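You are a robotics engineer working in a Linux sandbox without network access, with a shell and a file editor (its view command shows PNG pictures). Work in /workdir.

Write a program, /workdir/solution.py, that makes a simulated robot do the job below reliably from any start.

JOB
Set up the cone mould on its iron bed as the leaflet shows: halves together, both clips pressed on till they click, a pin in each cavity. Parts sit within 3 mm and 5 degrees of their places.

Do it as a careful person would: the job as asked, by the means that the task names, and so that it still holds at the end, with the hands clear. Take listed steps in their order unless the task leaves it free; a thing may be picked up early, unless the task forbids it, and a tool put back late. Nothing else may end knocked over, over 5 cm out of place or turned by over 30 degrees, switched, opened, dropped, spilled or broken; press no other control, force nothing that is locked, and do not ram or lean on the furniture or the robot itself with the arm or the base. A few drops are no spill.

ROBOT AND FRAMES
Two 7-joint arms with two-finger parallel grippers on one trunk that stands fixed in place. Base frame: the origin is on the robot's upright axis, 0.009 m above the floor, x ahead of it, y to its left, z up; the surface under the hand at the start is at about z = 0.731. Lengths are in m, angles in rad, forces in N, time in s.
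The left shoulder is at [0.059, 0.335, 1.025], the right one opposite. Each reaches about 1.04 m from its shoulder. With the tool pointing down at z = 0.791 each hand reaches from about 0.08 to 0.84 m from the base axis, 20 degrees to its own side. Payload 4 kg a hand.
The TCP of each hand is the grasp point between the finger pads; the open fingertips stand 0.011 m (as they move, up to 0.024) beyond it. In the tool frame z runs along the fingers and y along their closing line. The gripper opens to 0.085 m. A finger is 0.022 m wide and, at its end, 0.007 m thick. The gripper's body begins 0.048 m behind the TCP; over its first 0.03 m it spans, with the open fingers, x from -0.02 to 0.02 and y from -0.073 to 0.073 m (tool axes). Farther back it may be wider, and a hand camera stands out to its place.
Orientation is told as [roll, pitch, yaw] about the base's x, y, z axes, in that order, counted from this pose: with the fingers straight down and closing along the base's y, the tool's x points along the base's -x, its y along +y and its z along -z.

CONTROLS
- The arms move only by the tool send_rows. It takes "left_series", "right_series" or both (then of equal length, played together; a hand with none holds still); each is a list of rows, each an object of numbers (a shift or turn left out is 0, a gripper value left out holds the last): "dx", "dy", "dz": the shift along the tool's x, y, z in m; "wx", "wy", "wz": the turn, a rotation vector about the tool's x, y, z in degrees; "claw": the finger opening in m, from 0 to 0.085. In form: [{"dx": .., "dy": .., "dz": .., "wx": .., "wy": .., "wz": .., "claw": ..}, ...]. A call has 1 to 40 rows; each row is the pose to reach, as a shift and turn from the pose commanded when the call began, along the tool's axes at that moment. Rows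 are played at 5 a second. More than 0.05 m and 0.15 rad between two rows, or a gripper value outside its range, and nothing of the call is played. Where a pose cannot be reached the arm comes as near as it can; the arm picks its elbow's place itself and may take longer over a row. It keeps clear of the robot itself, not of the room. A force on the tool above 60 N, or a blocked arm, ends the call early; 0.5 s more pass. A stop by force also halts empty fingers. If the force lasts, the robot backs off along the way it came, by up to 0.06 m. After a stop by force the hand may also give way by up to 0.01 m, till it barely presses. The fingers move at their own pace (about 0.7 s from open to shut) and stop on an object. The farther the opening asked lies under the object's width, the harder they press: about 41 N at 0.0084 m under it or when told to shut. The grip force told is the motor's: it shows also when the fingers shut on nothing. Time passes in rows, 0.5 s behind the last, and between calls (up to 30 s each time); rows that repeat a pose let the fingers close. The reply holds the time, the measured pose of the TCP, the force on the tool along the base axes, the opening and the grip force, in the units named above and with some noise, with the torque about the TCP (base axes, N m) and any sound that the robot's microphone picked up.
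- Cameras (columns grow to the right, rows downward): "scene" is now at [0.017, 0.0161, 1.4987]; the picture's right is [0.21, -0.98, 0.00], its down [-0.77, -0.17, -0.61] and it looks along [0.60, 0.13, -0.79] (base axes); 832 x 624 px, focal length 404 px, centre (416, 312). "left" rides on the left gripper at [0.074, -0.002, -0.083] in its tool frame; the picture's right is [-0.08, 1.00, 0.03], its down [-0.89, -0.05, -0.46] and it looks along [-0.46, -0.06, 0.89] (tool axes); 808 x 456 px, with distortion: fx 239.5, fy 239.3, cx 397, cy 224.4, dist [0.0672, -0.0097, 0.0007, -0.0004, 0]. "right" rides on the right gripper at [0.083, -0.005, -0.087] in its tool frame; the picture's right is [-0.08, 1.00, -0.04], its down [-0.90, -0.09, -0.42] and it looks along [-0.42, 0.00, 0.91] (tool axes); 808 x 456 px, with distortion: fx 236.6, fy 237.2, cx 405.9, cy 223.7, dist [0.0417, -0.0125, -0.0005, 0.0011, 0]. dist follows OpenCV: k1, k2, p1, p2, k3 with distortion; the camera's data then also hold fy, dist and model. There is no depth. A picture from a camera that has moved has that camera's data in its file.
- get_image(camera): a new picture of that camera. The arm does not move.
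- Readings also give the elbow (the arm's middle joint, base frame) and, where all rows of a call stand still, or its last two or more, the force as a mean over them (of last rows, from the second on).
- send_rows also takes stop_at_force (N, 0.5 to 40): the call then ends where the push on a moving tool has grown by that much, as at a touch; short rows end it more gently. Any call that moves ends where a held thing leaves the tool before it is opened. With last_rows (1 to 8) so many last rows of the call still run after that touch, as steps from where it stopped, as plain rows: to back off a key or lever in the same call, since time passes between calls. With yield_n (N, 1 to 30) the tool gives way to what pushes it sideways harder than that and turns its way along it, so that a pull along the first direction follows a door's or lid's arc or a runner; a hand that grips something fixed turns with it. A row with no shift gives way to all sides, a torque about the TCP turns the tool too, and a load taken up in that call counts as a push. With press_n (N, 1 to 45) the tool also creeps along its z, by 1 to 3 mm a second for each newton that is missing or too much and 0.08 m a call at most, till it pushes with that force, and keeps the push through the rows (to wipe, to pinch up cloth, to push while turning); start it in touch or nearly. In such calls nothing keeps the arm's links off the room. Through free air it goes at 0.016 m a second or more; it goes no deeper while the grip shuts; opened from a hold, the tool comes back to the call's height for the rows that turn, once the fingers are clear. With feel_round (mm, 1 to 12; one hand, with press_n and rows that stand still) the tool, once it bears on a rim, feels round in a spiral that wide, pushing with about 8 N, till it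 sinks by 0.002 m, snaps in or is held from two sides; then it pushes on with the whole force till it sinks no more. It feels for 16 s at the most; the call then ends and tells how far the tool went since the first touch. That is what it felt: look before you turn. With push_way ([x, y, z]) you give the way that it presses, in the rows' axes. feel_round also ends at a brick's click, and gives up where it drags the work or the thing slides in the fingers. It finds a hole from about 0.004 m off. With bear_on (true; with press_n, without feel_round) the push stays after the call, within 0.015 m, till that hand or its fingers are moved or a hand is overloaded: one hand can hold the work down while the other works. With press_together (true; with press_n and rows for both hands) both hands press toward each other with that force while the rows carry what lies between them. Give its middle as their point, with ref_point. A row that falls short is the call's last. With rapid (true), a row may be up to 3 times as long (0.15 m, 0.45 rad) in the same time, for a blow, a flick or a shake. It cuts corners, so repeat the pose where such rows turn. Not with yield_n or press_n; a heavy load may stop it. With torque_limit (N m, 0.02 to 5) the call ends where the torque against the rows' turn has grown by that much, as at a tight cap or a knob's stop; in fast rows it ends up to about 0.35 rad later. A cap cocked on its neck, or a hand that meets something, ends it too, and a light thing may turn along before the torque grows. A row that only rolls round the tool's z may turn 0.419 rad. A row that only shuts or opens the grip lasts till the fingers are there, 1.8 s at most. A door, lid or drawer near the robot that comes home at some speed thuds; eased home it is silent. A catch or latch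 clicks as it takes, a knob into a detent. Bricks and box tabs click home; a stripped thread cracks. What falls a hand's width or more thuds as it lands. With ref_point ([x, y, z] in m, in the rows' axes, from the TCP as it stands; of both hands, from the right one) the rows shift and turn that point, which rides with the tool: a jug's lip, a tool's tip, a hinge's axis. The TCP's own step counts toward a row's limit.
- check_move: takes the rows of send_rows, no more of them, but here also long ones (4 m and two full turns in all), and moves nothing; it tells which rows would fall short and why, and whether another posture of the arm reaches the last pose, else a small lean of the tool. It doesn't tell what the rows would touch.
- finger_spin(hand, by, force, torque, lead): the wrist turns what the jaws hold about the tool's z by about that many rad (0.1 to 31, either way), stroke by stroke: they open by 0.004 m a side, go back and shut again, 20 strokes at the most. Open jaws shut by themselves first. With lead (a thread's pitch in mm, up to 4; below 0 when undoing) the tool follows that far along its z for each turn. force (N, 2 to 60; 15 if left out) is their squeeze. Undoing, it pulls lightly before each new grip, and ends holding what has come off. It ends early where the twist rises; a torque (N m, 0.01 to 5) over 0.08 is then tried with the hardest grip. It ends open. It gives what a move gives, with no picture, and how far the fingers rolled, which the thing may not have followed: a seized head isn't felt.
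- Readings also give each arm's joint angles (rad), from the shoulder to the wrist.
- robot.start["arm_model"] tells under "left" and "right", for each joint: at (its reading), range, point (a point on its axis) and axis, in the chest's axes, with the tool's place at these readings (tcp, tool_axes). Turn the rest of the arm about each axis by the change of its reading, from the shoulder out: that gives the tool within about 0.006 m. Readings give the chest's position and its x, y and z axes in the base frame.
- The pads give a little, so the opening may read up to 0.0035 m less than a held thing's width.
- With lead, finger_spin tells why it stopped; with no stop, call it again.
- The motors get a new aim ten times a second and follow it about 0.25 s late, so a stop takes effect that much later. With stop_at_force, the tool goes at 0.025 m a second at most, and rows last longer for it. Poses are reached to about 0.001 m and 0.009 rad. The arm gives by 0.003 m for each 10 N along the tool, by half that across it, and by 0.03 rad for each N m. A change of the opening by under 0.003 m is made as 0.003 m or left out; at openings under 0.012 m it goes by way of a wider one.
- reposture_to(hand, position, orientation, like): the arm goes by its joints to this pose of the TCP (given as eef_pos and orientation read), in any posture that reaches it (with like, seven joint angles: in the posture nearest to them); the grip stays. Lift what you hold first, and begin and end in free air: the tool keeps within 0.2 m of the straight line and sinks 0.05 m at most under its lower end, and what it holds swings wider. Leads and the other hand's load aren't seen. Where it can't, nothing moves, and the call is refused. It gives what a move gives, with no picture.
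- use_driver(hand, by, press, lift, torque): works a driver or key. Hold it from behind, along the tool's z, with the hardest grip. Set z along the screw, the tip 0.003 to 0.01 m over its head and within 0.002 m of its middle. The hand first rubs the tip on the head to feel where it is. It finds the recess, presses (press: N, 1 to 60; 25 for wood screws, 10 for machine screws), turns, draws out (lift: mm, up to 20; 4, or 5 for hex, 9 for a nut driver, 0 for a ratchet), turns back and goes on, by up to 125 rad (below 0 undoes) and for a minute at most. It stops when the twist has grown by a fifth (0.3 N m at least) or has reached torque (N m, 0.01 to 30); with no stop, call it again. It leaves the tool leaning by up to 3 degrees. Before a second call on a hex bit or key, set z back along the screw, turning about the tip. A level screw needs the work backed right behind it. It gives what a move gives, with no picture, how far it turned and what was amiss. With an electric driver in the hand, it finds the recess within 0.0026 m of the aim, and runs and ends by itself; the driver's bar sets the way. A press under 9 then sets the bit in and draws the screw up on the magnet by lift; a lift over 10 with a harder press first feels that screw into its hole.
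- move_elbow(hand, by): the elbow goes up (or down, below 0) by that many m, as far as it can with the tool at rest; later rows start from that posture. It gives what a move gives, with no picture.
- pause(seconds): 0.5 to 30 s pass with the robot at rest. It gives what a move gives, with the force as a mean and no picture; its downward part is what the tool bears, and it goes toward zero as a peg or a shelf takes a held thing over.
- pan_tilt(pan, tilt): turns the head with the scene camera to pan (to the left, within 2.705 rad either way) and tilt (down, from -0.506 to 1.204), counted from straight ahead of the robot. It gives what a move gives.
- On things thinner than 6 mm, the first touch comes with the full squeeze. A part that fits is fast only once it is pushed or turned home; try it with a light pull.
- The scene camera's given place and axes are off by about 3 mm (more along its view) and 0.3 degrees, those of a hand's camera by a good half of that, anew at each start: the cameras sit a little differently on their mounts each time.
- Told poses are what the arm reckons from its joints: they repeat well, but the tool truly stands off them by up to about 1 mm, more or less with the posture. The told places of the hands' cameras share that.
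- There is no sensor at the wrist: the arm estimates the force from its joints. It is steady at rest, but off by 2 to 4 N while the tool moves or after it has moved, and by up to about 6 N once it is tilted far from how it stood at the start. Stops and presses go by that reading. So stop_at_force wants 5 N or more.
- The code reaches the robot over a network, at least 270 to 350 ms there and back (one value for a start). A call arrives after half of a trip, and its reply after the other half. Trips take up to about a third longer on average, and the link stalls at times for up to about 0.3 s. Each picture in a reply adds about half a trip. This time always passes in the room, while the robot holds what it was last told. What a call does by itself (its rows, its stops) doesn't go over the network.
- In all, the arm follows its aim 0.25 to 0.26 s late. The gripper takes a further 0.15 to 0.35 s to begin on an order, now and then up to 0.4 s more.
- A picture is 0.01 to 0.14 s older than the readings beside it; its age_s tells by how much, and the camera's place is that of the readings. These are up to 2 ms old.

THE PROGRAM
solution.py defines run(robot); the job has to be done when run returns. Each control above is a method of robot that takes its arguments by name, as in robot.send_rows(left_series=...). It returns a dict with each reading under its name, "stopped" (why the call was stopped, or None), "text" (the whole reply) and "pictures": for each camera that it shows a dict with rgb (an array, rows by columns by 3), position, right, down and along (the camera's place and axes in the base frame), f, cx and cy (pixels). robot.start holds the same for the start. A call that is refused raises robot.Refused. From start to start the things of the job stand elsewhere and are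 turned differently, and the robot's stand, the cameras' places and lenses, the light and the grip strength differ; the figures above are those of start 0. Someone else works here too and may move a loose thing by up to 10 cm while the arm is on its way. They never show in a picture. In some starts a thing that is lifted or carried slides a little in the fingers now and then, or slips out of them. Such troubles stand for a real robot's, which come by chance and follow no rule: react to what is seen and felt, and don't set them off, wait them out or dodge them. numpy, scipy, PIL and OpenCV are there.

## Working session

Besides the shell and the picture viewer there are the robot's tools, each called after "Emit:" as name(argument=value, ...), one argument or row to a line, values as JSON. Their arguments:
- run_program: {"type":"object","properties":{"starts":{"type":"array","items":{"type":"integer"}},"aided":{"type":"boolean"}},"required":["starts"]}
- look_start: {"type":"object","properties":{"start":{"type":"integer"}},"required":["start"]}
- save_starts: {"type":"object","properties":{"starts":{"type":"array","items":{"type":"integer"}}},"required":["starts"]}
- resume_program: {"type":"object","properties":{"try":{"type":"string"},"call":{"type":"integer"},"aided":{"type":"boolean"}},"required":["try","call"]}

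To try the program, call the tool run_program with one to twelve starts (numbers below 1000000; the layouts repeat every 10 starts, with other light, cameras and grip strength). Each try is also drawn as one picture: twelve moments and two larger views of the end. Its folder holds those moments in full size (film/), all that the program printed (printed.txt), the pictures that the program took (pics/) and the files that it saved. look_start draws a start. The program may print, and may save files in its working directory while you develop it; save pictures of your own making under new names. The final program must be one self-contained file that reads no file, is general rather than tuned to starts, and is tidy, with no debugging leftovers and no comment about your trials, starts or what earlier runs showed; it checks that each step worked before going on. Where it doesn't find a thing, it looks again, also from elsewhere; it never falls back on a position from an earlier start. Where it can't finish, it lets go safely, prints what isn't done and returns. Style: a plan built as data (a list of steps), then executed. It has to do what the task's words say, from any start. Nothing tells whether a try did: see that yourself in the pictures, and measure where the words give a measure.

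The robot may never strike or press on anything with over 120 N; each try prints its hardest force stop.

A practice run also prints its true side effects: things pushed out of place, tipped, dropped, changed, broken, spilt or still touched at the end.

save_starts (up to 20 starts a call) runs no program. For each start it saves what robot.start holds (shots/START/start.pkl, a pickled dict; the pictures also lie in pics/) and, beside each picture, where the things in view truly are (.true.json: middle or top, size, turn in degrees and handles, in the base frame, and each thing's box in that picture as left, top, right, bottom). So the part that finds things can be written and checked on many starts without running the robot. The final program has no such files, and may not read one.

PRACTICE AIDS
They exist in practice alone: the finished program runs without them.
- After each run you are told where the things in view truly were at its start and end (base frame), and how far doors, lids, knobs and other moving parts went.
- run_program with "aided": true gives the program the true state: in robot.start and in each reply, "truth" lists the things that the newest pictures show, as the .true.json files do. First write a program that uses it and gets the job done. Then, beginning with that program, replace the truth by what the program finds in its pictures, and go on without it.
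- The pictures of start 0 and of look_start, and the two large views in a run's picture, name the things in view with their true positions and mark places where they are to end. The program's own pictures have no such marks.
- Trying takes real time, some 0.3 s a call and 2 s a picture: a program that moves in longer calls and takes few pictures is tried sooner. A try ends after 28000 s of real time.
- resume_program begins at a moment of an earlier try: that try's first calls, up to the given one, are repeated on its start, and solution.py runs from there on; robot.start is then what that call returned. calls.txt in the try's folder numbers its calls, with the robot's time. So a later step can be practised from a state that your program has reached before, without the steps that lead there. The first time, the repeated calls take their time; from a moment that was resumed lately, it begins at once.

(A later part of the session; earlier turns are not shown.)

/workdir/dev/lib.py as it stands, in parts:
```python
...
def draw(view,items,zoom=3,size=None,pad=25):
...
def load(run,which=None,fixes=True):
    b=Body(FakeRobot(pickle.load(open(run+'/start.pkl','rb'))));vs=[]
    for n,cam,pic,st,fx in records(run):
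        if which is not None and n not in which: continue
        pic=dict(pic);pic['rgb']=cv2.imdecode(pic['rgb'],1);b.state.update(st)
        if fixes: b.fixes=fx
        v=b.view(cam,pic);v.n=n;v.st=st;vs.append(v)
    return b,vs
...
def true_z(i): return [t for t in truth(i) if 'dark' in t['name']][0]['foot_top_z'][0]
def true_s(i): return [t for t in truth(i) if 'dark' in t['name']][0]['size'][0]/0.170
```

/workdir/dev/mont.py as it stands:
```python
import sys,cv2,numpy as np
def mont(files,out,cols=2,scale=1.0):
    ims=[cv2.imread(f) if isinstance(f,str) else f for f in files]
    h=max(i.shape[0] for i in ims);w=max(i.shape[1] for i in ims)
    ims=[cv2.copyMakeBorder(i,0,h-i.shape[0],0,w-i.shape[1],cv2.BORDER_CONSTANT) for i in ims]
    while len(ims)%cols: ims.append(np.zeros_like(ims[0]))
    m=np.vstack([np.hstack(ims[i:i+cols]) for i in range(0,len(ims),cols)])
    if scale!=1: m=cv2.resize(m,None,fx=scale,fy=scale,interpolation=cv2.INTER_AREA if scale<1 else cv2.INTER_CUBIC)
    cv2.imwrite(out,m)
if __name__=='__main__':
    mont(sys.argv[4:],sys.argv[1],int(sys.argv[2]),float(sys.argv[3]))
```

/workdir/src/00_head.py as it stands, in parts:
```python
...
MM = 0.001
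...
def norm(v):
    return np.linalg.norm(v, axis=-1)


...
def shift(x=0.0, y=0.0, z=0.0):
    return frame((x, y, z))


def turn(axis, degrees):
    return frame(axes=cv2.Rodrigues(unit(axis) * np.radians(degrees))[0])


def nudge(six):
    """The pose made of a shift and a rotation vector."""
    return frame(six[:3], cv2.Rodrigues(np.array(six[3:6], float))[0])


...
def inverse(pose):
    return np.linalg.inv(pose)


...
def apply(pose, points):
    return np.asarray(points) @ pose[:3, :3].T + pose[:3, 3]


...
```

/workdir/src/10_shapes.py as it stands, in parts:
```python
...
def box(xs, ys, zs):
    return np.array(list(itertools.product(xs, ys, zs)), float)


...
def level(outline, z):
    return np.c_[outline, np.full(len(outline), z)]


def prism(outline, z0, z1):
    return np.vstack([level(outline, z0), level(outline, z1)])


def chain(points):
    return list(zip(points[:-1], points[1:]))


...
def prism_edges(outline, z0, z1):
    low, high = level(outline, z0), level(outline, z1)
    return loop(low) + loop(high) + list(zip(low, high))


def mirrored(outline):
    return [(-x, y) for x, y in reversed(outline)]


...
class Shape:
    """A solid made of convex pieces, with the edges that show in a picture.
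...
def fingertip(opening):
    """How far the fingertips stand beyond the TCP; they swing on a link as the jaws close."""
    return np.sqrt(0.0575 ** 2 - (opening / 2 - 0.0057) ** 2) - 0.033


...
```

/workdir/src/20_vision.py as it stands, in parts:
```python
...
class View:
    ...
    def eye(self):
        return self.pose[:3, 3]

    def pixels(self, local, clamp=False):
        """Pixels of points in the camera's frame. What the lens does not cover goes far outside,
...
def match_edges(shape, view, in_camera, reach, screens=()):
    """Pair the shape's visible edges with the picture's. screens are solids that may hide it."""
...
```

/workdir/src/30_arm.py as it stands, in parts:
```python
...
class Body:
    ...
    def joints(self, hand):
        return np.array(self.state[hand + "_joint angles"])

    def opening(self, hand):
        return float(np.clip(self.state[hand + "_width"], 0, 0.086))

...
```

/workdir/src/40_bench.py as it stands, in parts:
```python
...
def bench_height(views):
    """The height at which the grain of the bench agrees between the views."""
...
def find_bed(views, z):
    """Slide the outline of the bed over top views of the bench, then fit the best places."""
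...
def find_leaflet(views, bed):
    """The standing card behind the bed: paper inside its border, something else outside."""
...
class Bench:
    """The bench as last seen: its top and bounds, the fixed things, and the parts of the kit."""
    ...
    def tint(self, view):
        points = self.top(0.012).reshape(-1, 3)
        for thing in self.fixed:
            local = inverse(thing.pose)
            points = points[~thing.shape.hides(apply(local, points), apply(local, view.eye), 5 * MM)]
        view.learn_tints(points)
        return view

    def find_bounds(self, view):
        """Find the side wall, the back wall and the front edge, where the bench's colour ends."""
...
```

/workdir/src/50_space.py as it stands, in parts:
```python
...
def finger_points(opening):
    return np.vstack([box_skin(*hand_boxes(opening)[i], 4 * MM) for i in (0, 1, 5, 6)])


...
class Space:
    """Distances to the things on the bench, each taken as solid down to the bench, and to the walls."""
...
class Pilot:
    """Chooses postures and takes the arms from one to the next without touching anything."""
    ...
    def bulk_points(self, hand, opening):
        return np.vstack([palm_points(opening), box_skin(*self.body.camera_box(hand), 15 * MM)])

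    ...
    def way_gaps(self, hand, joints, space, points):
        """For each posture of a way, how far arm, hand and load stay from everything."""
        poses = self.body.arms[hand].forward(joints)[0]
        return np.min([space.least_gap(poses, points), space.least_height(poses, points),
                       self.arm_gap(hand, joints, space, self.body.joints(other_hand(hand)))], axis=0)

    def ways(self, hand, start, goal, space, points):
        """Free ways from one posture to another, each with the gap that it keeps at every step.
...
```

```bash
cd /workdir && ls runs/006_start20 runs/006_start20/pics start0/pics && cut -c1-230 runs/006_start20/log.txt | tail -22; cat runs/006_start20/printed.txt | tail; cat shots/0/pics/000_scene.true.json | head -c 1500
```

```text
runs/006_start20:
calls.txt
film
film.png
log.txt
pics
printed.txt
shots.pkl
solution.py
start.pkl

runs/006_start20/pics:
000_left.json
000_left.png
000_right.json
000_right.png
000_scene.json
000_scene.png
005_scene.json
005_scene.png
007_left.json
007_left.png
010_left.json
010_left.png
012_left.json
012_left.png
016_right.json
016_right.png
019_right.json
019_right.png
021_right.json
021_right.png
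027_left.json
027_left.png
031_left.json
031_left.png
034_left.json
034_left.png
038_left.json
038_left.png
040_left.json
040_left.png
043_left.json
043_left.png
047_right.json
047_right.png
052_right.json
052_right.png
054_right.json
054_right.png
057_right.json
057_right.png
065_right.json
065_right.png
068_right.json
068_right.png
071_right.json
071_right.png

start0/pics:
000_left.json
000_left.png
000_right.json
000_right.png
000_scene.json
000_scene.png
   #32 image left
   #33 94.1 send l 22 [0.3292, 0.3101, 1.0802] [0.002, 0.18, 2.62] F [-0.8, -1.9, -0.3] w 0.0852 
   #34 99.0 send r 20 [0.5669, -0.081, 0.8376] [0.0, 0.438, -3.141] F [-1.1, -0.1, -1.8] w 0.0852 
   #35 image right
   #36 103.1 send r 13 [0.527, -0.0814, 0.7959] [-0.005, 0.963, 3.136] F [-1.0, 1.6, -0.7] w 0.0852 
   #37 105.0 repo r  [0.5278, -0.082, 0.7962] [-0.002, 0.958, -3.14] F [-0.3, 1.6, -2.6] w 0.0852 q [0.871, 0.894, 0.024, 2.25, -0.841, -0.944, -0.017] dq [ 0.014 -0.001  0.023  0.001  0.013  0.017 -0.015] 
   #38 image right
   #39 110.1 send r 18 [0.6059, -0.1063, 0.8404] [0.0, 0.171, -2.274] F [-1.9, 0.6, -1.7] w 0.0852 
   #40 image right
   #41 113.6 send r 10 [0.6281, -0.1405, 0.8581] [-0.003, 0.436, -1.574] F [-1.6, 1.1, 0.5] w 0.0852 
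   #42 image right
   #43 117.4 repo r  [0.6153, -0.1127, 0.8724] [0.012, 0.813, -2.068] F [-1.6, 2.0, 1.9] w 0.0852 q [-0.45, 0.876, -0.791, 1.834, -0.637, 0.194, 1.684] dq [-0.004  0.005 -0.008 -0.002  0.031 -0.001 -0.029] 
   #44 122.0 repo r  [0.5977, -0.074, 0.8612] [-0.332, 0.909, 3.136] F [-1.3, 1.4, -1.8] w 0.0852 q [-0.017, 0.848, -0.693, 2.19, -0.457, -0.859, 0.443] dq [ 0.012 -0.008  0.019 -0.     0.009  0.007 -0.023] 
   #45 125.1 repo r  [0.5894, -0.0551, 0.8514] [-0.337, 0.822, 2.712] F [-1.1, 1.9, -1.1] w 0.0852 q [0.764, 0.721, 0.028, 2.028, -1.058, -0.606, 0.14] dq [ 0.012  0.001  0.015  0.001  0.001  0.004 -0.01 ] 
   #46 129.2 repo r  [0.5788, -0.0306, 0.8268] [-0.129, 0.721, 2.368] F [0.7, 1.6, -2.2] w 0.0852 q [0.84, 0.892, -0.052, 1.513, -2.121, -0.946, 0.829] dq [-0.021  0.002 -0.035 -0.001  0.028 -0.017 -0.014] 
   #47 130.9 repo r  [0.5743, -0.0209, 0.8102] [0.004, 0.702, 2.267] F [0.3, 2.2, -2.5] w 0.0852 q [0.846, 1.023, -0.052, 1.23, -2.337, -1.19, 0.96] dq [-0.027  0.006 -0.054 -0.008  0.045 -0.029 -0.024] 
   #48 image right
   #49 134.2 send r 9 [0.6236, -0.0288, 0.8625] [0.0, 0.347, 1.569] F [0.9, 3.0, -2.3] w 0.0852 
   #50 135.8 repo r  [0.6238, -0.0287, 0.8627] [0.0, 0.349, 1.57] F [0.3, -0.3, -2.1] w 0.0852 q [0.534, 1.18, -0.401, 0.546, -2.512, -1.691, 0.831] dq [-0.007  0.004 -0.028 -0.     0.025 -0.004 -0.007] 
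   #51 image right
   #52 140.2 send r 15 [0.6033, -0.0809, 0.8254] [0.002, 0.005, 3.142] F [-0.8, 0.1, 0.2] w 0.0852 
   #53 image right
  File "<frozen runpy>", line 203, in _run_module_as_main
  File "<frozen runpy>", line 88, in _run_code
  File "solution.py", line 1246, in run
    P.travel(h,P.parked[h],sp)
    ~~~~~~~~^^^^^^^^^^^^^^^^^^
  File "solution.py", line 1167, in travel
    raise NoWay(f"the {hand} arm has no free way")
<run_path>.NoWay: the right arm has no free way
{"time_s": 0.0, "things": [{"name": "dark mould half", "centre": [0.476, -0.156, 0.755], "size": [0.172, 0.029, 0.047], "yaw": 55.0, "tilt": 0, "foot_top_z": [0.731, 0.778], "box": [507, 341, 586, 412]}, {"name": "pale mould half", "centre": [0.82, 0.22, 0.755], "size": [0.172, 0.02, 0.047], "yaw": 81.0, "tilt": 0, "foot_top_z": [0.731, 0.778], "box": [376, 221, 439, 255]}, {"name": "piercing pin", "centre": [0.503, 0.12, 0.746], "size": [0.026, 0.026, 0.072], "yaw": 167.0, "tilt": 103, "foot_top_z": [0.726, 0.767], "box": [403, 335, 433, 347]}, {"name": "piercing pin", "centre": [0.528, 0.264, 0.746], "size": [0.026, 0.026, 0.072], "yaw": -68.0, "tilt": 103, "foot_top_z": [0.726, 0.767], "box": [355, 308, 367, 337]}, {"name": "piercing pin", "centre": [0.716, -0.022, 0.746], "size": [0.026, 0.026, 0.072], "yaw": 125.0, "tilt": 103, "foot_top_z": [0.723, 0.77], "box": [485, 271, 497, 295]}, {"name": "piercing pin", "centre": [0.619, 0.11, 0.746], "size": [0.026, 0.026, 0.072], "yaw": -76.0, "tilt": 103, "foot_top_z": [0.726, 0.767], "box": [428, 290, 439, 318]}, {"name": "red spring clip", "centre": [0.715, -0.184, 0.739], "size": [0.016, 0.052, 0.033], "yaw": 167.0, "tilt": 90, "foot_top_z": [0.731, 0.748], "box": [546, 285, 571, 305]}, {"name": "red spring clip", "centre": [0.779, -0.032, 0.739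], "size": [0.016, 0.052, 0.033], "yaw": 0.0, "tilt": 90, "foot_top_z": [0.731, 0.748], "box": [487, 259, 508, 275]}, {"name": "ring burr", "centre": [0.561, -0.5, 0.742], "size": [0.
```

View /workdir/start0/pics/000_scene.png

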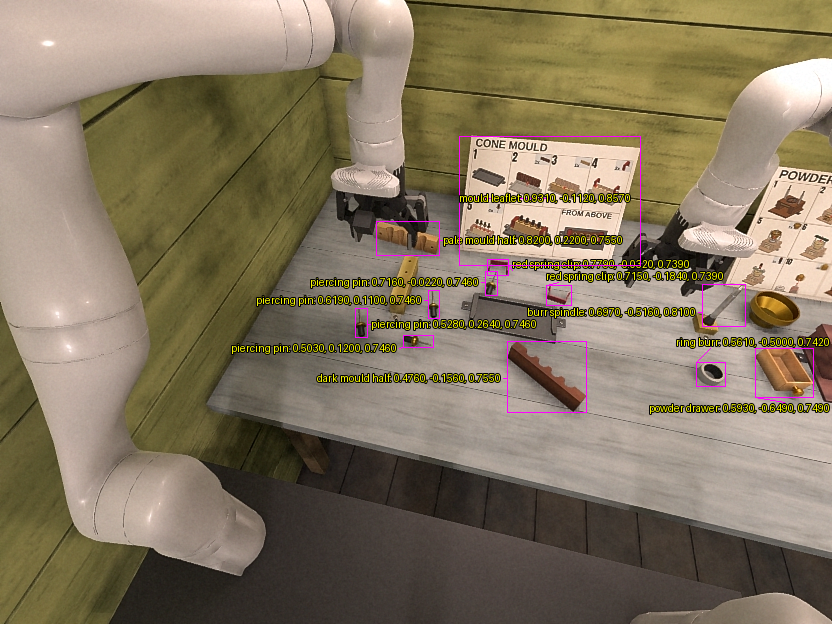

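```bash
cd /workdir && cat > dev/ex6.py <<'E'
from lib import *
F=pickle.load(open('dev/found.pkl','rb'))
for s in (20,21,22,23,24,27,29):
    b,vs=load(f'runs/006_start{s}')
    pose,size,th=F[s%10]
    B=Bench(pose,size);B.find_bounds(vs[0])
    for v in vs[:7]:B.tint(v)
    B.fixed.append(find_leaflet(vs[:7],pose))
    sp=Space(B,B.fixed);P=Pilot(b)
    h=vs[-1].camera
    q=b.joints(h);print(s,len(vs),h,q,P.parked[h],B.left,B.back,B.front)
    pts=np.vstack([finger_points(b.opening(h))[::3], P.bulk_points(h, b.opening(h))])
    print(P.way_gaps(h,np.linspace(q,P.parked[h],12),sp,pts), len(list(P.ways(h,q,P.parked[h],sp,pts))))
print(b.arms['left'].range, b.arms['left'].upper,b.arms['left'].fore,b.arms['left'].hand)
b,vs=load('runs/006_start20')
mont([v.image[...,::-1].astype(np.uint8) for v in vs[7:13]],'pics/a.png')
E
python3 dev/ex6.py
```

```text
20 20 right [ 0.061  1.045 -0.852  1.196 -2.37  -1.215  2.238] [-0.0682 -0.1561  0.3494  1.8976 -0.0911  1.2885  0.9613] -0.5880000000000002 0.5400000000000003 -0.37600000000000017
[0.062  0.0633 0.0633 0.0645 0.0645 0.0645 0.0645 0.0645 0.0645 0.0645 0.0645 0.0645] 0
21 18 right [ 0.723  0.965  0.412  1.101 -0.372  1.143 -0.319] [-0.0706 -0.1565  0.348   1.8987 -0.0911  1.2881  0.9616] -0.5880000000000002 0.4240000000000002 -0.38000000000000017
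[0.0633 0.0633 0.064  0.0645 0.0645 0.0645 0.0645 0.0645 0.0645 0.0645 0.0645 0.0645] 8
22 20 right [ 0.021  1.049 -0.859  1.196 -2.363 -1.22   2.274] [-0.0688 -0.1564  0.349   1.8985 -0.0911  1.288   0.9609] -0.5800000000000002 0.4160000000000002 -0.38000000000000017
[0.062  0.0633 0.0633 0.0642 0.0645 0.0645 0.0645 0.0645 0.0645 0.0645 0.0645 0.0645] 0
23 17 right [ 0.429  1.21   0.     0.504 -0.414  1.264  1.234] [-0.0699 -0.1565  0.3486  1.8987 -0.0912  1.2881  0.9619] -0.5960000000000002 0.4240000000000002 -0.38000000000000017
[0.0607 0.062  0.0633 0.0633 0.0645 0.0645 0.0645 0.0645 0.0645 0.0645 0.0645 0.0645] 8
24 19 right [ 0.168  1.154 -0.902  0.883 -2.323 -1.389  2.309] [-0.0697 -0.1566  0.3482  1.8981 -0.0911  1.2884  0.9612] -0.5880000000000002 0.4240000000000002 -0.37600000000000017
[0.0607 0.062  0.0633 0.0633 0.0633 0.0645 0.0645 0.0645 0.0645 0.0645 0.0645 0.0645] 0
27 12 left [ 0.257  0.929  0.332  1.058  2.492 -1.236 -1.391] [ 0.2729 -0.2218  0.2343  1.9512 -0.0313  1.2518  0.4907] -0.5800000000000002 0.4160000000000002 -0.38000000000000017
[0.0355 0.0235 0.0485 0.0645 0.0645 0.0645 0.0645 0.0645 0.0645 0.0645 0.0645 0.0645] 0
29 19 right [ 0.133  1.124 -0.906  1.035 -2.32  -1.311  2.238] [-0.0693 -0.1562  0.3492  1.8989 -0.0912  1.2877  0.9618] -0.5800000000000002 0.4120000000000002 -0.38000000000000017
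[0.0607 0.062  0.0633 0.0633 0.0645 0.0645 0.0645 0.0645 0.0645 0.0645 0.0645 0.0645] 0
[[-3.0543  3.0543]
 [-2.1991  2.1991]
 [-3.0543  3.0543]
 [ 0.0349  2.5307]
 [-3.0543  3.0543]
 [-2.042   2.042 ]
 [-3.0543  3.0543]] 0.420709315743703 0.3144322278019186 0.30950009122664784
```

View /workdir/pics/a.png

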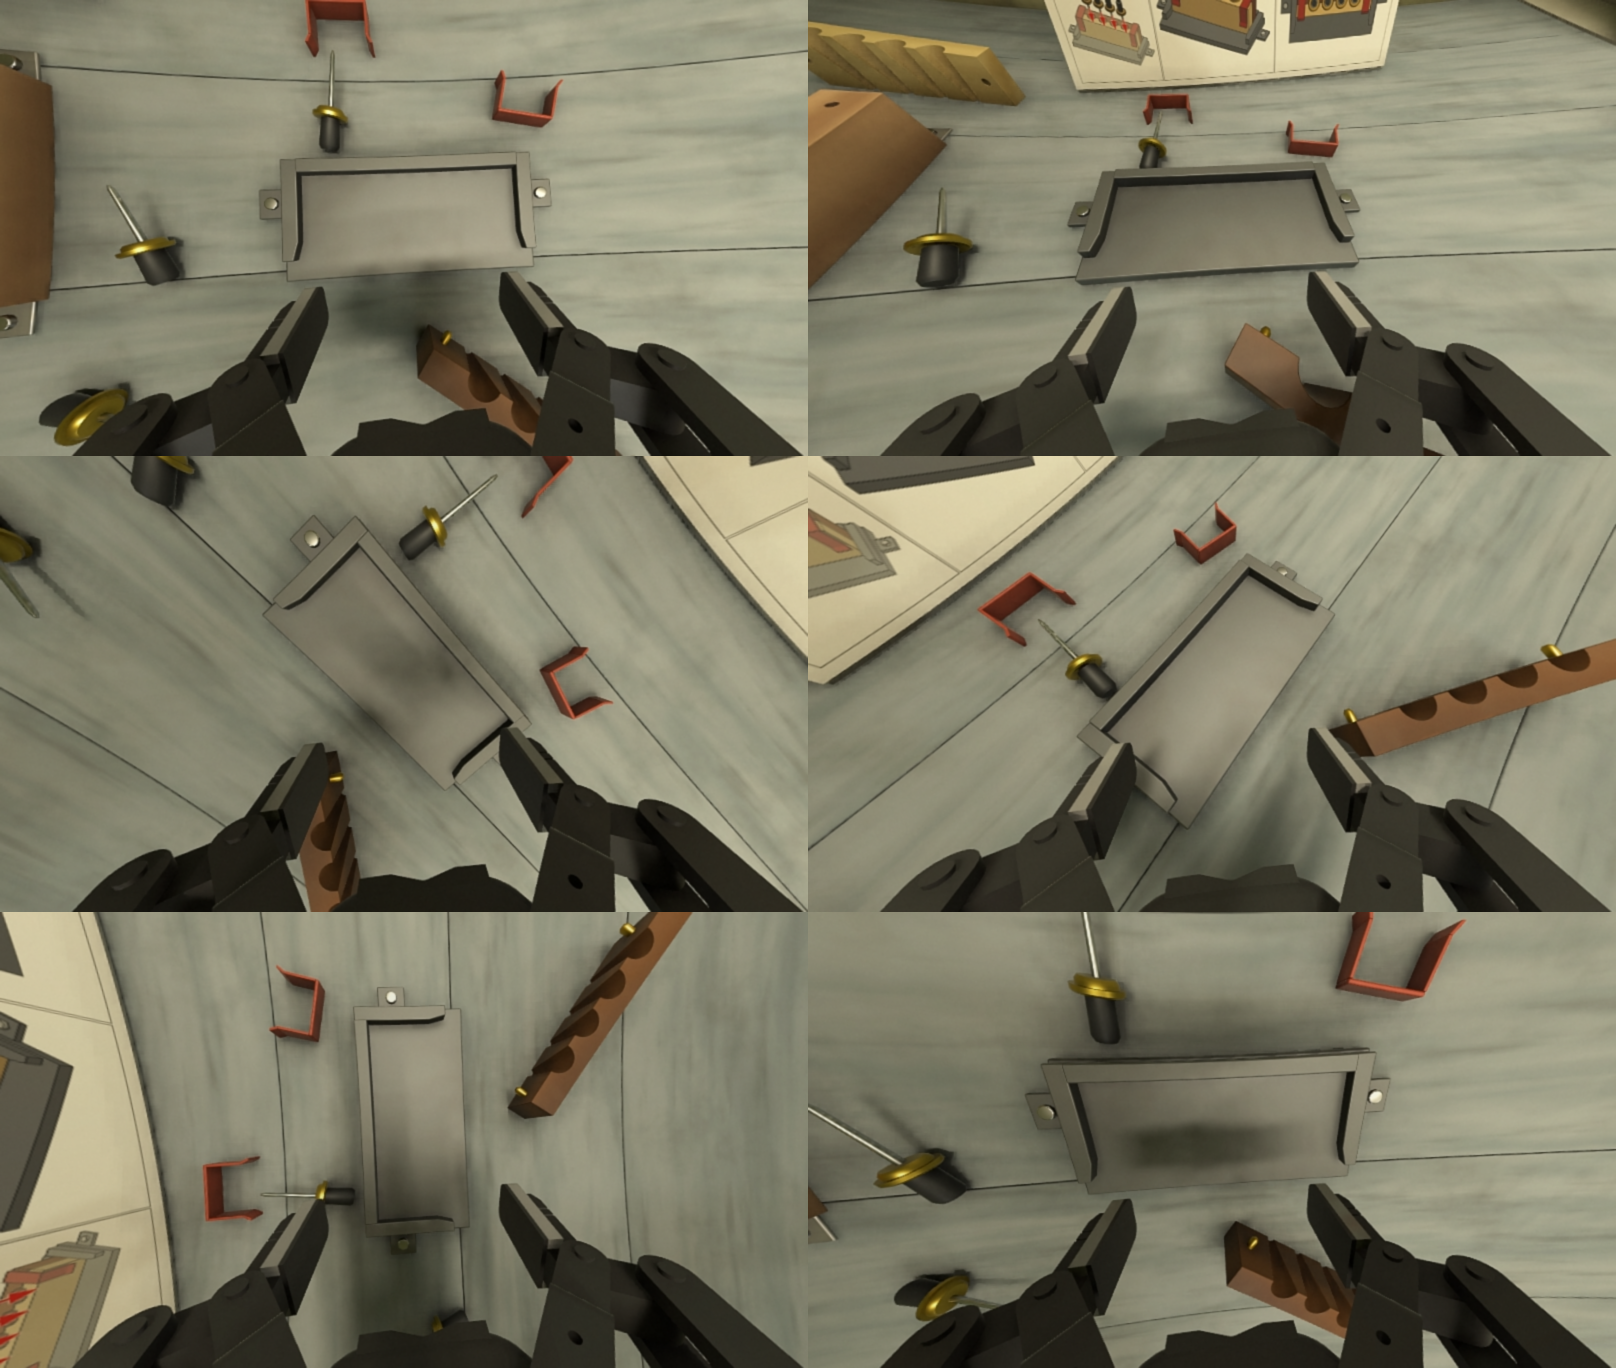

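```bash
cd /workdir && cat > dev/ex6.py <<'E'
from lib import *
b,vs=load('runs/006_start20')
v=vs[8]
def crop(v,x0,y0,x1,y1,z):
    im=(255*(np.clip(v.image[y0:y1,x0:x1,::-1],0,255)/255.)**0.6).astype(np.uint8)
    return cv2.resize(im,None,fx=z,fy=z,interpolation=cv2.INTER_CUBIC)
mont([crop(v,230,260,390,410,4),crop(v,470,260,630,410,4),crop(v,250,150,410,300,4),crop(vs[12],200,110,360,290,3.4)],'pics/a.png')
E
python3 dev/ex6.py
```

```text
(no output)
```

View /workdir/pics/a.png

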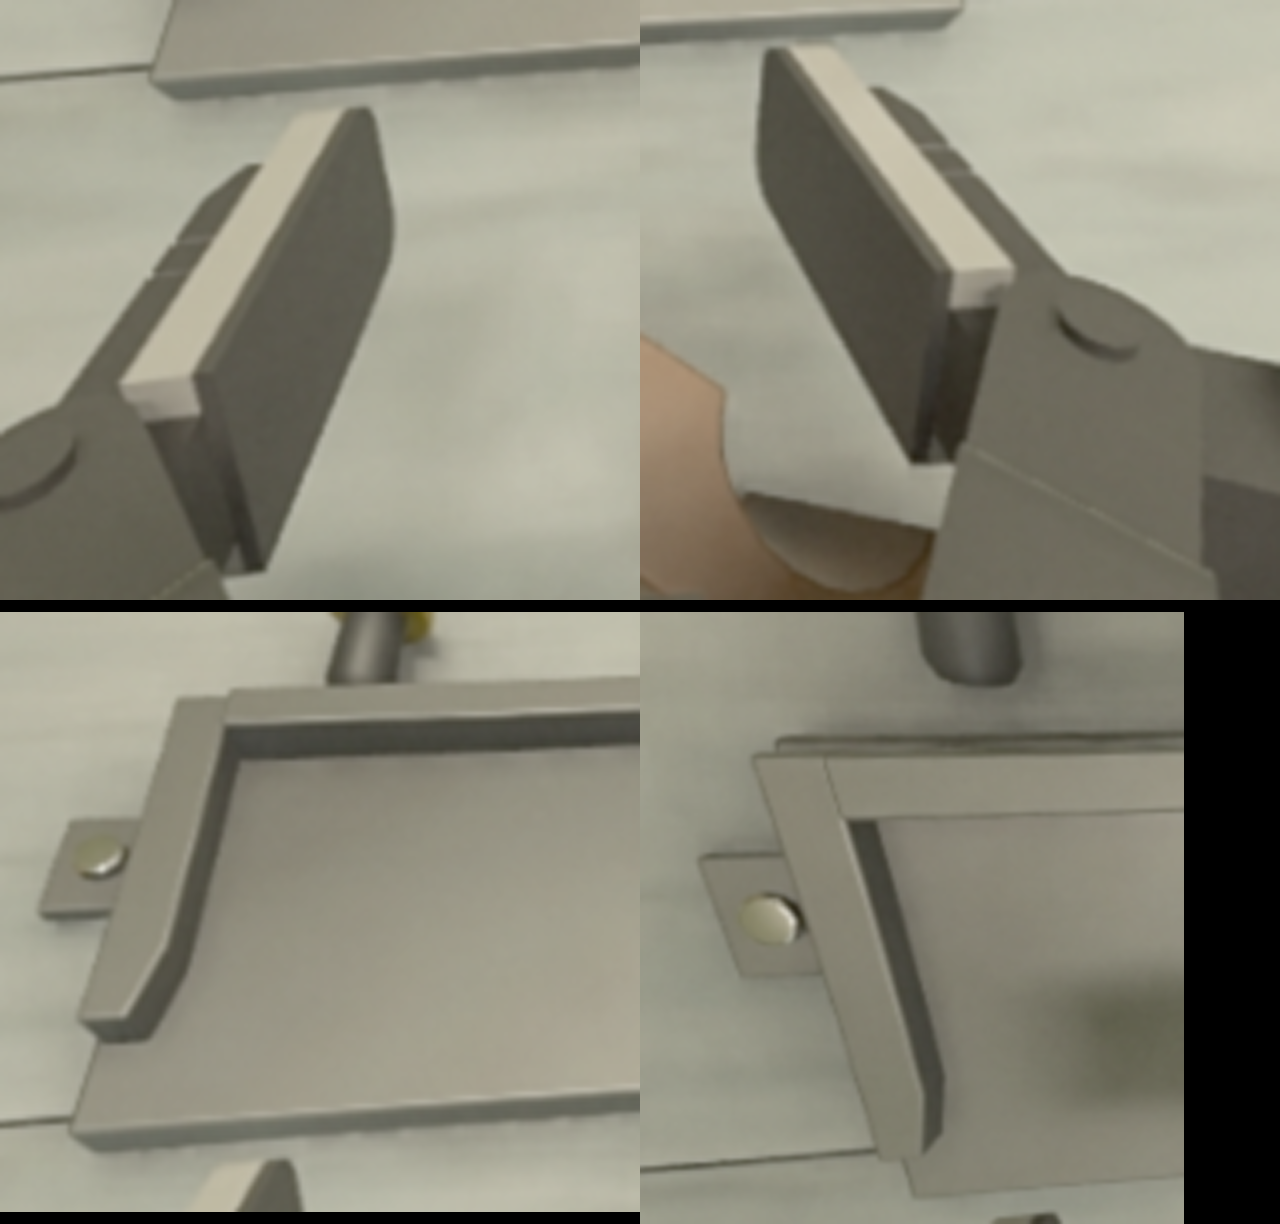

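```bash
cd /workdir && cat > dev/bundle.py <<'E'
from lib import *
def bed2(size,d):
    g=type('o',(),d)
    base=[(g.wide,g.front),(g.wide,g.rear),(-g.wide,g.rear),(-g.wide,g.front)]
    rail=[(g.inner,g.fence_rear),(g.outer,g.fence_rear),(g.outer,g.mouth),(g.lip,g.mouth),(g.inner,g.flare),(g.inner,20.3)]
    ear=[(g.wide,g.lug0),(g.lug,g.lug0),(g.lug,g.lug1),(g.wide,g.lug1)]
    pieces=[prism(base,0,g.plate),box((-g.inner,g.inner),(20.3,g.fence_rear2),(g.plate-1,g.fence))]
    edges=prism_edges(base,0,g.plate)
    edges+=[((-g.inner,y,z),(g.inner,y,z)) for y,z in((20.3,g.plate),(20.3,g.fence),(g.fence_rear2,g.fence))]
    for r,e in((rail,ear),(mirrored(rail),mirrored(ear))):
        pieces+=[prism(r,g.plate-1,g.rail),prism(e,0,g.lug_top)]
        edges+=chain(level(e,g.lug_top))+chain(level(r,g.rail))+chain(level(r,g.plate))
    return Shape(pieces,edges,size)
BED=dict(plate=10.,fence=21.,rail=20.,wide=99.,front=-61.,rear=32.,inner=85.6,outer=97.,fence_rear=31.,fence_rear2=31.,mouth=-45.,flare=-31.5,lip=89.,lug=121.,lug0=-12.,lug1=12.,lug_top=4.)
def pad2(opening,d):
    g=type('o',(),d)
    tip,gap=fingertip(opening)/MM+g.dz,opening/2/MM+g.dy
    pieces,edges=[],[]
    w=g.pw;long=g.long
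    for side in(1,-1):
        face,back=side*gap,side*(gap+g.thick)
        pieces.append(box((-w,w),(face,back),(tip-long,tip)))
        edges+=[((-w,face,tip-5),(-w,face,tip-long+2)),((5-w,face,tip),(w-5,face,tip)),((w,back,tip-5),(w,back,tip-long+2)),
           ((w,face+side*g.rub,tip-5),(w,face+side*g.rub,tip-long+2)),((w,face+2*side,tip-long),(w,back-side,tip-long)),
           ((-w,face,tip-long),(-w,face+2*side,tip-long))]
    return Shape(pieces,edges)
PAD=dict(dz=0.,dy=0.,pw=11.,thick=7.5,long=37.5,rub=1.25)
def locate(shape,pts):
    a,b=shape.edges[:,0],shape.edges[:,1]
    t=np.clip(((pts[:,None]-a)*(b-a)).sum(-1)/((b-a)**2).sum(-1),0,1)
    i=norm(a+t[...,None]*(b-a)-pts[:,None]).argmin(1)
    return i,t[np.arange(len(pts)),i][:,None]
def bundle(params,sig,model,reaches=(5,4,3,2.5,2,2,1.5)):
    names=list(params);x0=np.array([params[n] for n in names]);s=np.array([sig[n] for n in names]);u=np.zeros(len(s))
    get=lambda u:model(dict(zip(names,x0+u*s)))
    for reach in reaches:
        S=get(u);M=[]
        for shape,view,T in S:
            m=match_edges(shape,view,T,reach);M.append((m,locate(shape,m.points)))
        def res(S):
            o=[]
            for (shape,view,T),(m,(i,t)) in zip(S,M):
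                p=shape.edges[i,0]*(1-t)+shape.edges[i,1]*t
                o.append(((m.found-view.pixels(apply(T,p),True))*m.normals).sum(-1))
            return np.concatenate(o)
        r=res(S);J=np.array([(r-res(get(u+1e-3*e)))/1e-3 for e in np.eye(len(u))]).T
        w=np.concatenate([m.weights for m,_ in M]);st=0*u
        for wd in(0.6*reach,0.4*reach,0.25*reach):
            tr=w/(1+((r-J@st)/wd)**2)**1.5;H=J.T@(J*tr[:,None])+np.eye(len(u));st=np.linalg.solve(H,J.T@(tr*r)-u)
        u=u+st
    e=r-J@st
    return dict(zip(names,x0+u*s)),get(u),np.median(np.abs(e[w>0.3]))
if __name__=='__main__':
  rows=[]
  for st in (20,21,22,23,24,29):
    b,vs=load(f'runs/006_start{st}')
    pose,size,q=find_bed(vs[:7],bench_height(vs[:7]))
    size=true_s(st)
    P=dict(BED);P.update(PAD);sig={k:2. for k in P}
    for k in('x','y','z'):P[k]=0;sig[k]=3
    P['yaw']=0;sig['yaw']=2;P['po']=0.;sig['po']=0.001;P['ff']=0.;sig['ff']=1.
    for c in('left','right','scene'):
        for i in range(6):P[c[0]+str(i)]=0;sig[c[0]+str(i)]=3 if i<3 else .3
    for v in vs:v.c0=v.centre.copy();v.f0=v.focal.copy()
    def model(p):
        B=bed2(size,p);T=pose@shift(p['x']*MM,p['y']*MM,p['z']*MM)@turn(Z,p['yaw']);pad=pad2(0.0852,p);S=[]
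        for j,v in enumerate(vs):
            c=v.camera;f=np.array([p[c[0]+str(i)] for i in range(6)]);fix=nudge(np.r_[f[:3]*MM,np.radians(f[3:])])
            v=__import__('copy').copy(v);v.centre=v.c0+p['po'];v.focal=v.f0*(1+(c!='scene')*p['ff']/100)
            S.append((B,v,inverse(v.told@fix)@T))
            if c!='scene' and j%3==0:S.append((pad,v,inverse(b.mounts[c]@fix)))
        return S
    p,S,e=bundle(P,sig,model);p['err']=e;p['size']=size;p['ztab']=pose[2,3]*1e3+p['z'];rows.append(p)
    if st==20:
        ims=[]
        for shape,v,T in S[-12:]:
            v.pose=np.eye(4);ims.append(draw(v,[(shape,T)],size=(520,330)))
        mont(ims,'pics/a.png',3)
  for k in rows[0]:print('%-11s'%k,' '.join('%7.2f'%r[k] for r in rows),' | %.2f'%np.median([r[k] for r in rows]))
E
time python3 dev/bundle.py
```

```text
plate         10.21    9.52   11.75   11.10   10.90   12.08  | 11.00
fence         22.08   21.10   22.77   22.37   22.22   23.32  | 22.29
rail          19.64   18.84   20.76   20.34   20.39   21.13  | 20.36
wide          99.30   99.06   97.85   98.93   98.92   98.26  | 98.92
front        -62.13  -62.30  -61.31  -61.79  -61.91  -61.12  | -61.85
rear          31.23   31.69   31.58   32.45   31.81   31.59  | 31.64
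inner         87.01   86.29   86.18   86.54   86.42   85.97  | 86.35
outer         97.78   97.57   96.55   96.99   97.12   96.75  | 97.06
fence_rear    30.94   30.14   31.04   30.89   30.39   30.91  | 30.90
fence_rear2   29.70   30.35   29.90   30.99   30.43   29.97  | 30.16
mouth        -46.33  -46.48  -45.82  -46.06  -46.34  -45.93  | -46.19
flare        -33.20  -32.22  -32.44  -32.65  -32.38  -32.20  | -32.41
lip           90.26   89.76   89.52   89.76   89.95   89.32  | 89.76
lug          122.32  122.10  121.38  122.09  121.54  120.66  | 121.81
lug0         -11.94  -12.89  -11.61  -11.99  -12.36  -11.53  | -11.96
lug1          11.71   12.28   10.94   11.83   11.30   11.12  | 11.50
lug_top        3.76    1.81    5.00    4.00    4.50    5.90  | 4.25
dz            -0.00    0.00    0.00    0.00    0.00    0.00  | 0.00
dy             0.14    0.00    0.00    0.00    0.00    0.00  | 0.00
pw            11.13   11.00   11.00   11.00   11.00   11.00  | 11.00
thick          7.64    7.50    7.50    7.50    7.50    7.50  | 7.50
long          37.50   37.50   37.50   37.50   37.50   37.50  | 37.50
rub            1.25    1.25    1.25    1.25    1.25    1.25  | 1.25
x              0.94    0.06   -2.02   -0.80   -0.54   -3.00  | -0.67
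y             -2.50    3.18    0.41   -1.35    1.57   -0.74  | -0.17
z             -1.79   -1.76   -1.03    2.36   -2.92    0.67  | -1.39
yaw            0.25    0.03   -0.13    0.07   -0.02   -0.08  | 0.00
po            -0.00    0.00   -0.00   -0.00   -0.00    0.00  | -0.00
ff            -0.28    0.41    0.10   -0.18   -0.19    0.17  | -0.04
l0            -0.06   -1.44    0.94   -0.13    0.14   -0.49  | -0.10
l1            -0.53   -2.00   -1.13    0.23   -2.72   -0.72  | -0.93
l2            -3.65    1.06    0.36   -0.40   -0.50    0.97  | -0.02
l3            -0.09   -0.38   -0.03   -0.04   -0.20    0.09  | -0.07
l4            -0.12    0.10   -0.12    0.10   -0.32    0.04  | -0.04
l5            -0.16   -0.17   -0.02   -0.16    0.15    0.13  | -0.09
r0            -0.54    0.66   -0.47   -0.20    1.27    1.24  | 0.23
r1             3.00   -2.06    0.18    3.39    0.04    1.99  | 1.08
r2             0.52   -0.60   -2.35   -2.71   -2.74   -2.08  | -2.22
r3            -0.21    0.06   -0.11    0.11   -0.17   -0.11  | -0.11
r4             0.20    0.09   -0.18   -0.17    0.00   -0.21  | -0.09
r5            -0.14    0.07    0.07   -0.04    0.10    0.11  | 0.07
s0             0.49    0.03   -0.73    1.28    0.14    0.16  | 0.15
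s1            -0.12   -0.36   -0.30   -0.35    0.00   -0.54  | -0.33
s2            -0.31    0.47    0.26   -0.24   -1.77    0.50  | 0.01
s3            -0.02    0.02    0.01    0.04   -0.01    0.08  | 0.02
s4             0.07   -0.03   -0.13    0.22    0.04    0.03  | 0.03
s5            -0.08   -0.09    0.08   -0.02   -0.07    0.01  | -0.04
err            0.35    0.33    0.27    0.31    0.35    0.39  | 0.34
size           1.01    0.98    1.01    0.93    1.04    0.93  | 0.99
ztab         731.43  732.97  737.09  730.43  748.65  738.53  | 735.03
real	0m41.420s
user	0m43.596s
sys	0m0.429s
```

View /workdir/pics/a.png

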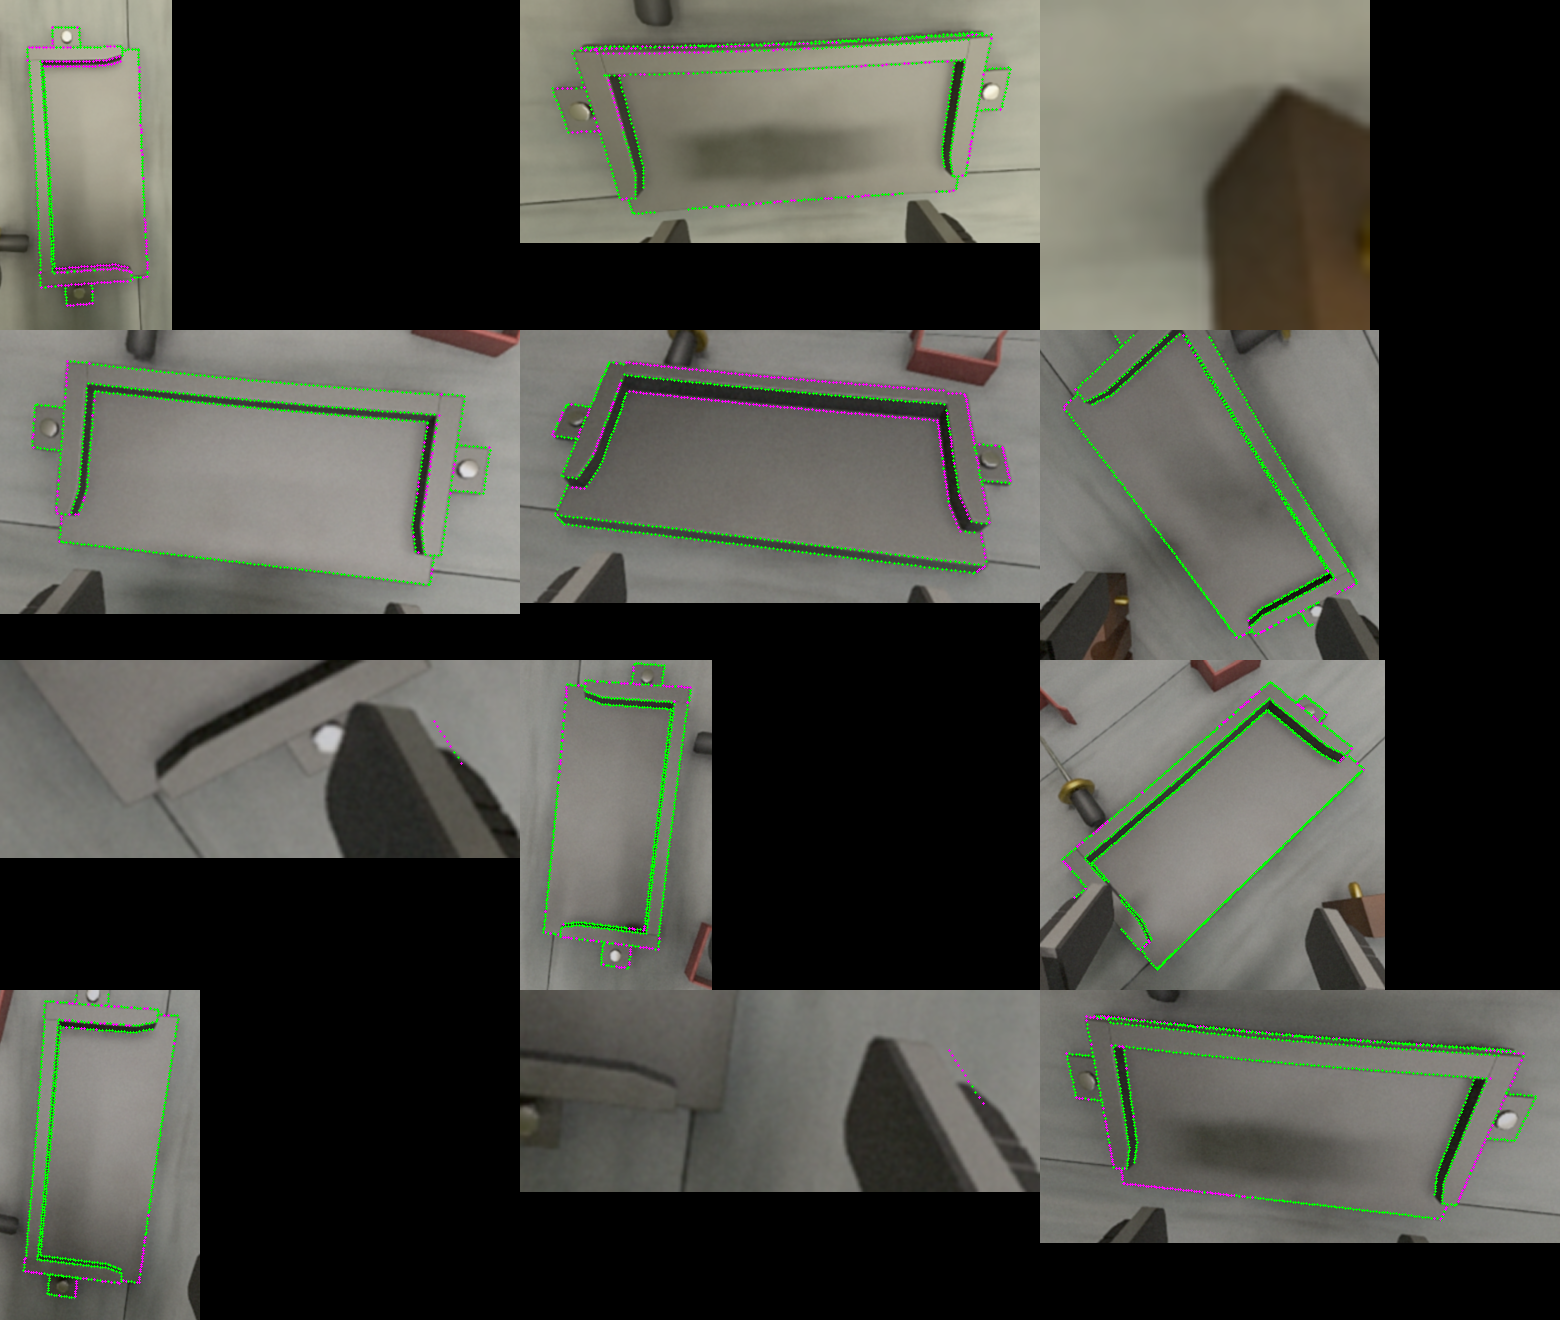

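```bash
cd /workdir && python3 - <<'E'
s=open('dev/bundle.py').read()
s=s.replace("if c!='scene' and j%3==0:S.append((pad,v,inverse(b.mounts[c]@fix)))","""if c!='scene' and j%3==0:
                v=__import__('copy').copy(v);v.open=ONES;S.append((pad,v,inverse(b.mounts[c]@fix)))""")
s=s.replace("  rows=[]","  rows=[];ONES=np.ones((456,808),np.uint8)")
s=s.replace("    for v in vs:v.c0","    for j in range(len(vs)):\n        for i in range(3):P['v%d_%d'%(j,i)]=0;sig['v%d_%d'%(j,i)]=0.1\n    for v in vs:v.c0")
s=s.replace("S.append((B,v,inverse(v.told@fix)@T))","S.append((B,v,inverse(shift(*[p['v%d_%d'%(j,i)]*MM for i in range(3)])@v.told@fix)@T))")
s=s.replace("for k in rows[0]:print","for k in [k for k in rows[0] if k[0]!='v']:print").replace("p['size']=size;","p['size']=size;p['tz']=true_z(st)*1e3;p['sv']=np.std([p[k] for k in p if k[0]=='v']);")
s=s.replace("thick=7.5","thick=6.3").replace("plate=10.,fence=21.","plate=10.,fence=22.").replace("sig['ff']=1.","sig['ff']=0.001").replace("sig['po']=0.001","sig['po']=1")
open('dev/bundle.py','w').write(s)
E
time python3 dev/bundle.py
```

```text
plate         10.61    9.35   11.85   10.70   10.77   11.77  | 10.73
fence         22.46   21.09   22.79   22.07   22.03   22.75  | 22.27
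rail          19.97   18.60   20.83   19.99   20.12   20.84  | 20.05
wide          99.31   99.05   97.68   98.81   98.84   98.31  | 98.82
front        -61.80  -62.80  -61.35  -61.73  -61.82  -61.06  | -61.76
rear          31.77   31.24   31.36   32.48   31.87   31.41  | 31.59
inner         86.80   86.38   86.17   86.45   86.17   85.80  | 86.27
outer         97.11   97.70   96.52   96.81   97.26   96.73  | 96.96
fence_rear    30.32   29.67   30.98   30.90   30.35   30.81  | 30.58
fence_rear2   30.08   29.75   29.77   30.98   30.42   29.74  | 29.92
mouth        -46.04  -46.66  -45.92  -45.98  -46.35  -45.75  | -46.01
flare        -32.63  -32.60  -32.61  -32.79  -32.48  -32.57  | -32.60
lip           90.09   89.83   89.48   89.64   89.59   89.13  | 89.62
lug          121.69  121.98  121.59  121.71  121.26  120.46  | 121.64
lug0         -12.15  -13.09  -11.74  -11.90  -12.30  -11.61  | -12.02
lug1          11.30   12.00   10.63   11.81   11.30   11.13  | 11.30
lug_top        4.67    2.13    4.85    4.03    4.41    5.68  | 4.54
dz             0.60    0.48    0.43   -0.38    0.24   -0.27  | 0.33
dy             0.09    0.61    0.18   -0.06    0.30    0.02  | 0.14
pw            11.49   11.08   10.93   10.79   11.01   10.88  | 10.97
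thick          5.96    6.72    6.71    6.79    6.67    6.68  | 6.70
long          41.59   37.73   37.31   37.08   37.62   37.27  | 37.46
rub            0.89    1.55    1.53    1.69    1.55    1.58  | 1.55
x              0.88   -0.07   -2.05   -0.78   -0.52   -2.93  | -0.65
y             -2.73    3.26    0.49   -1.30    1.44   -0.64  | -0.08
z             -2.30   -1.97   -1.28    2.83   -3.18    0.71  | -1.63
yaw            0.24   -0.12   -0.18   -0.01   -0.04   -0.07  | -0.05
po             0.45   -0.10   -0.22   -0.25    0.05    0.04  | -0.03
ff            -0.00   -0.00   -0.00   -0.00   -0.00    0.00  | -0.00
l0            -0.19   -1.21    0.73   -0.49   -0.06   -0.54  | -0.34
l1             0.72   -1.41   -0.95    0.44   -1.22   -0.60  | -0.77
l2            -2.32    2.00    0.75   -0.56    0.17    1.62  | 0.46
l3             0.06   -0.24    0.08    0.07    0.09    0.12  | 0.08
l4             0.03   -0.01   -0.13    0.12   -0.26    0.05  | 0.01
l5            -0.11   -0.05    0.03   -0.05    0.25    0.16  | -0.01
r0             0.01   -0.14   -0.99    0.47    0.85    1.45  | 0.24
r1             2.75   -1.99    0.16    2.37    0.21    1.56  | 0.89
r2             0.41    0.65   -1.97   -3.03   -2.47   -1.15  | -1.56
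r3            -0.31    0.04   -0.07    0.02   -0.16   -0.15  | -0.11
r4             0.16    0.18   -0.13   -0.38    0.07   -0.24  | -0.03
r5            -0.14    0.14    0.12   -0.09    0.14    0.08  | 0.10
s0             0.81   -0.16   -0.89    1.12    0.23    0.13  | 0.18
s1             0.17   -0.17   -0.44   -0.55    0.16   -0.44  | -0.31
s2             0.15    0.26    0.36   -0.11   -1.28    0.89  | 0.21
s3            -0.08    0.03    0.04    0.08   -0.03    0.07  | 0.04
s4             0.11   -0.05   -0.15    0.19    0.05    0.04  | 0.04
s5            -0.08   -0.04    0.07    0.01   -0.05    0.01  | -0.01
err            0.30    0.23    0.16    0.24    0.30    0.28  | 0.26
size           1.01    0.98    1.01    0.93    1.04    0.93  | 0.99
tz           731.00  731.00  739.00  732.00  749.00  740.00  | 735.50
sv             0.12    0.13    0.08    0.10    0.12    0.10  | 0.11
ztab         730.92  732.76  736.83  730.91  748.39  738.57  | 734.80
real	0m53.890s
user	0m55.792s
sys	0m0.454s
```

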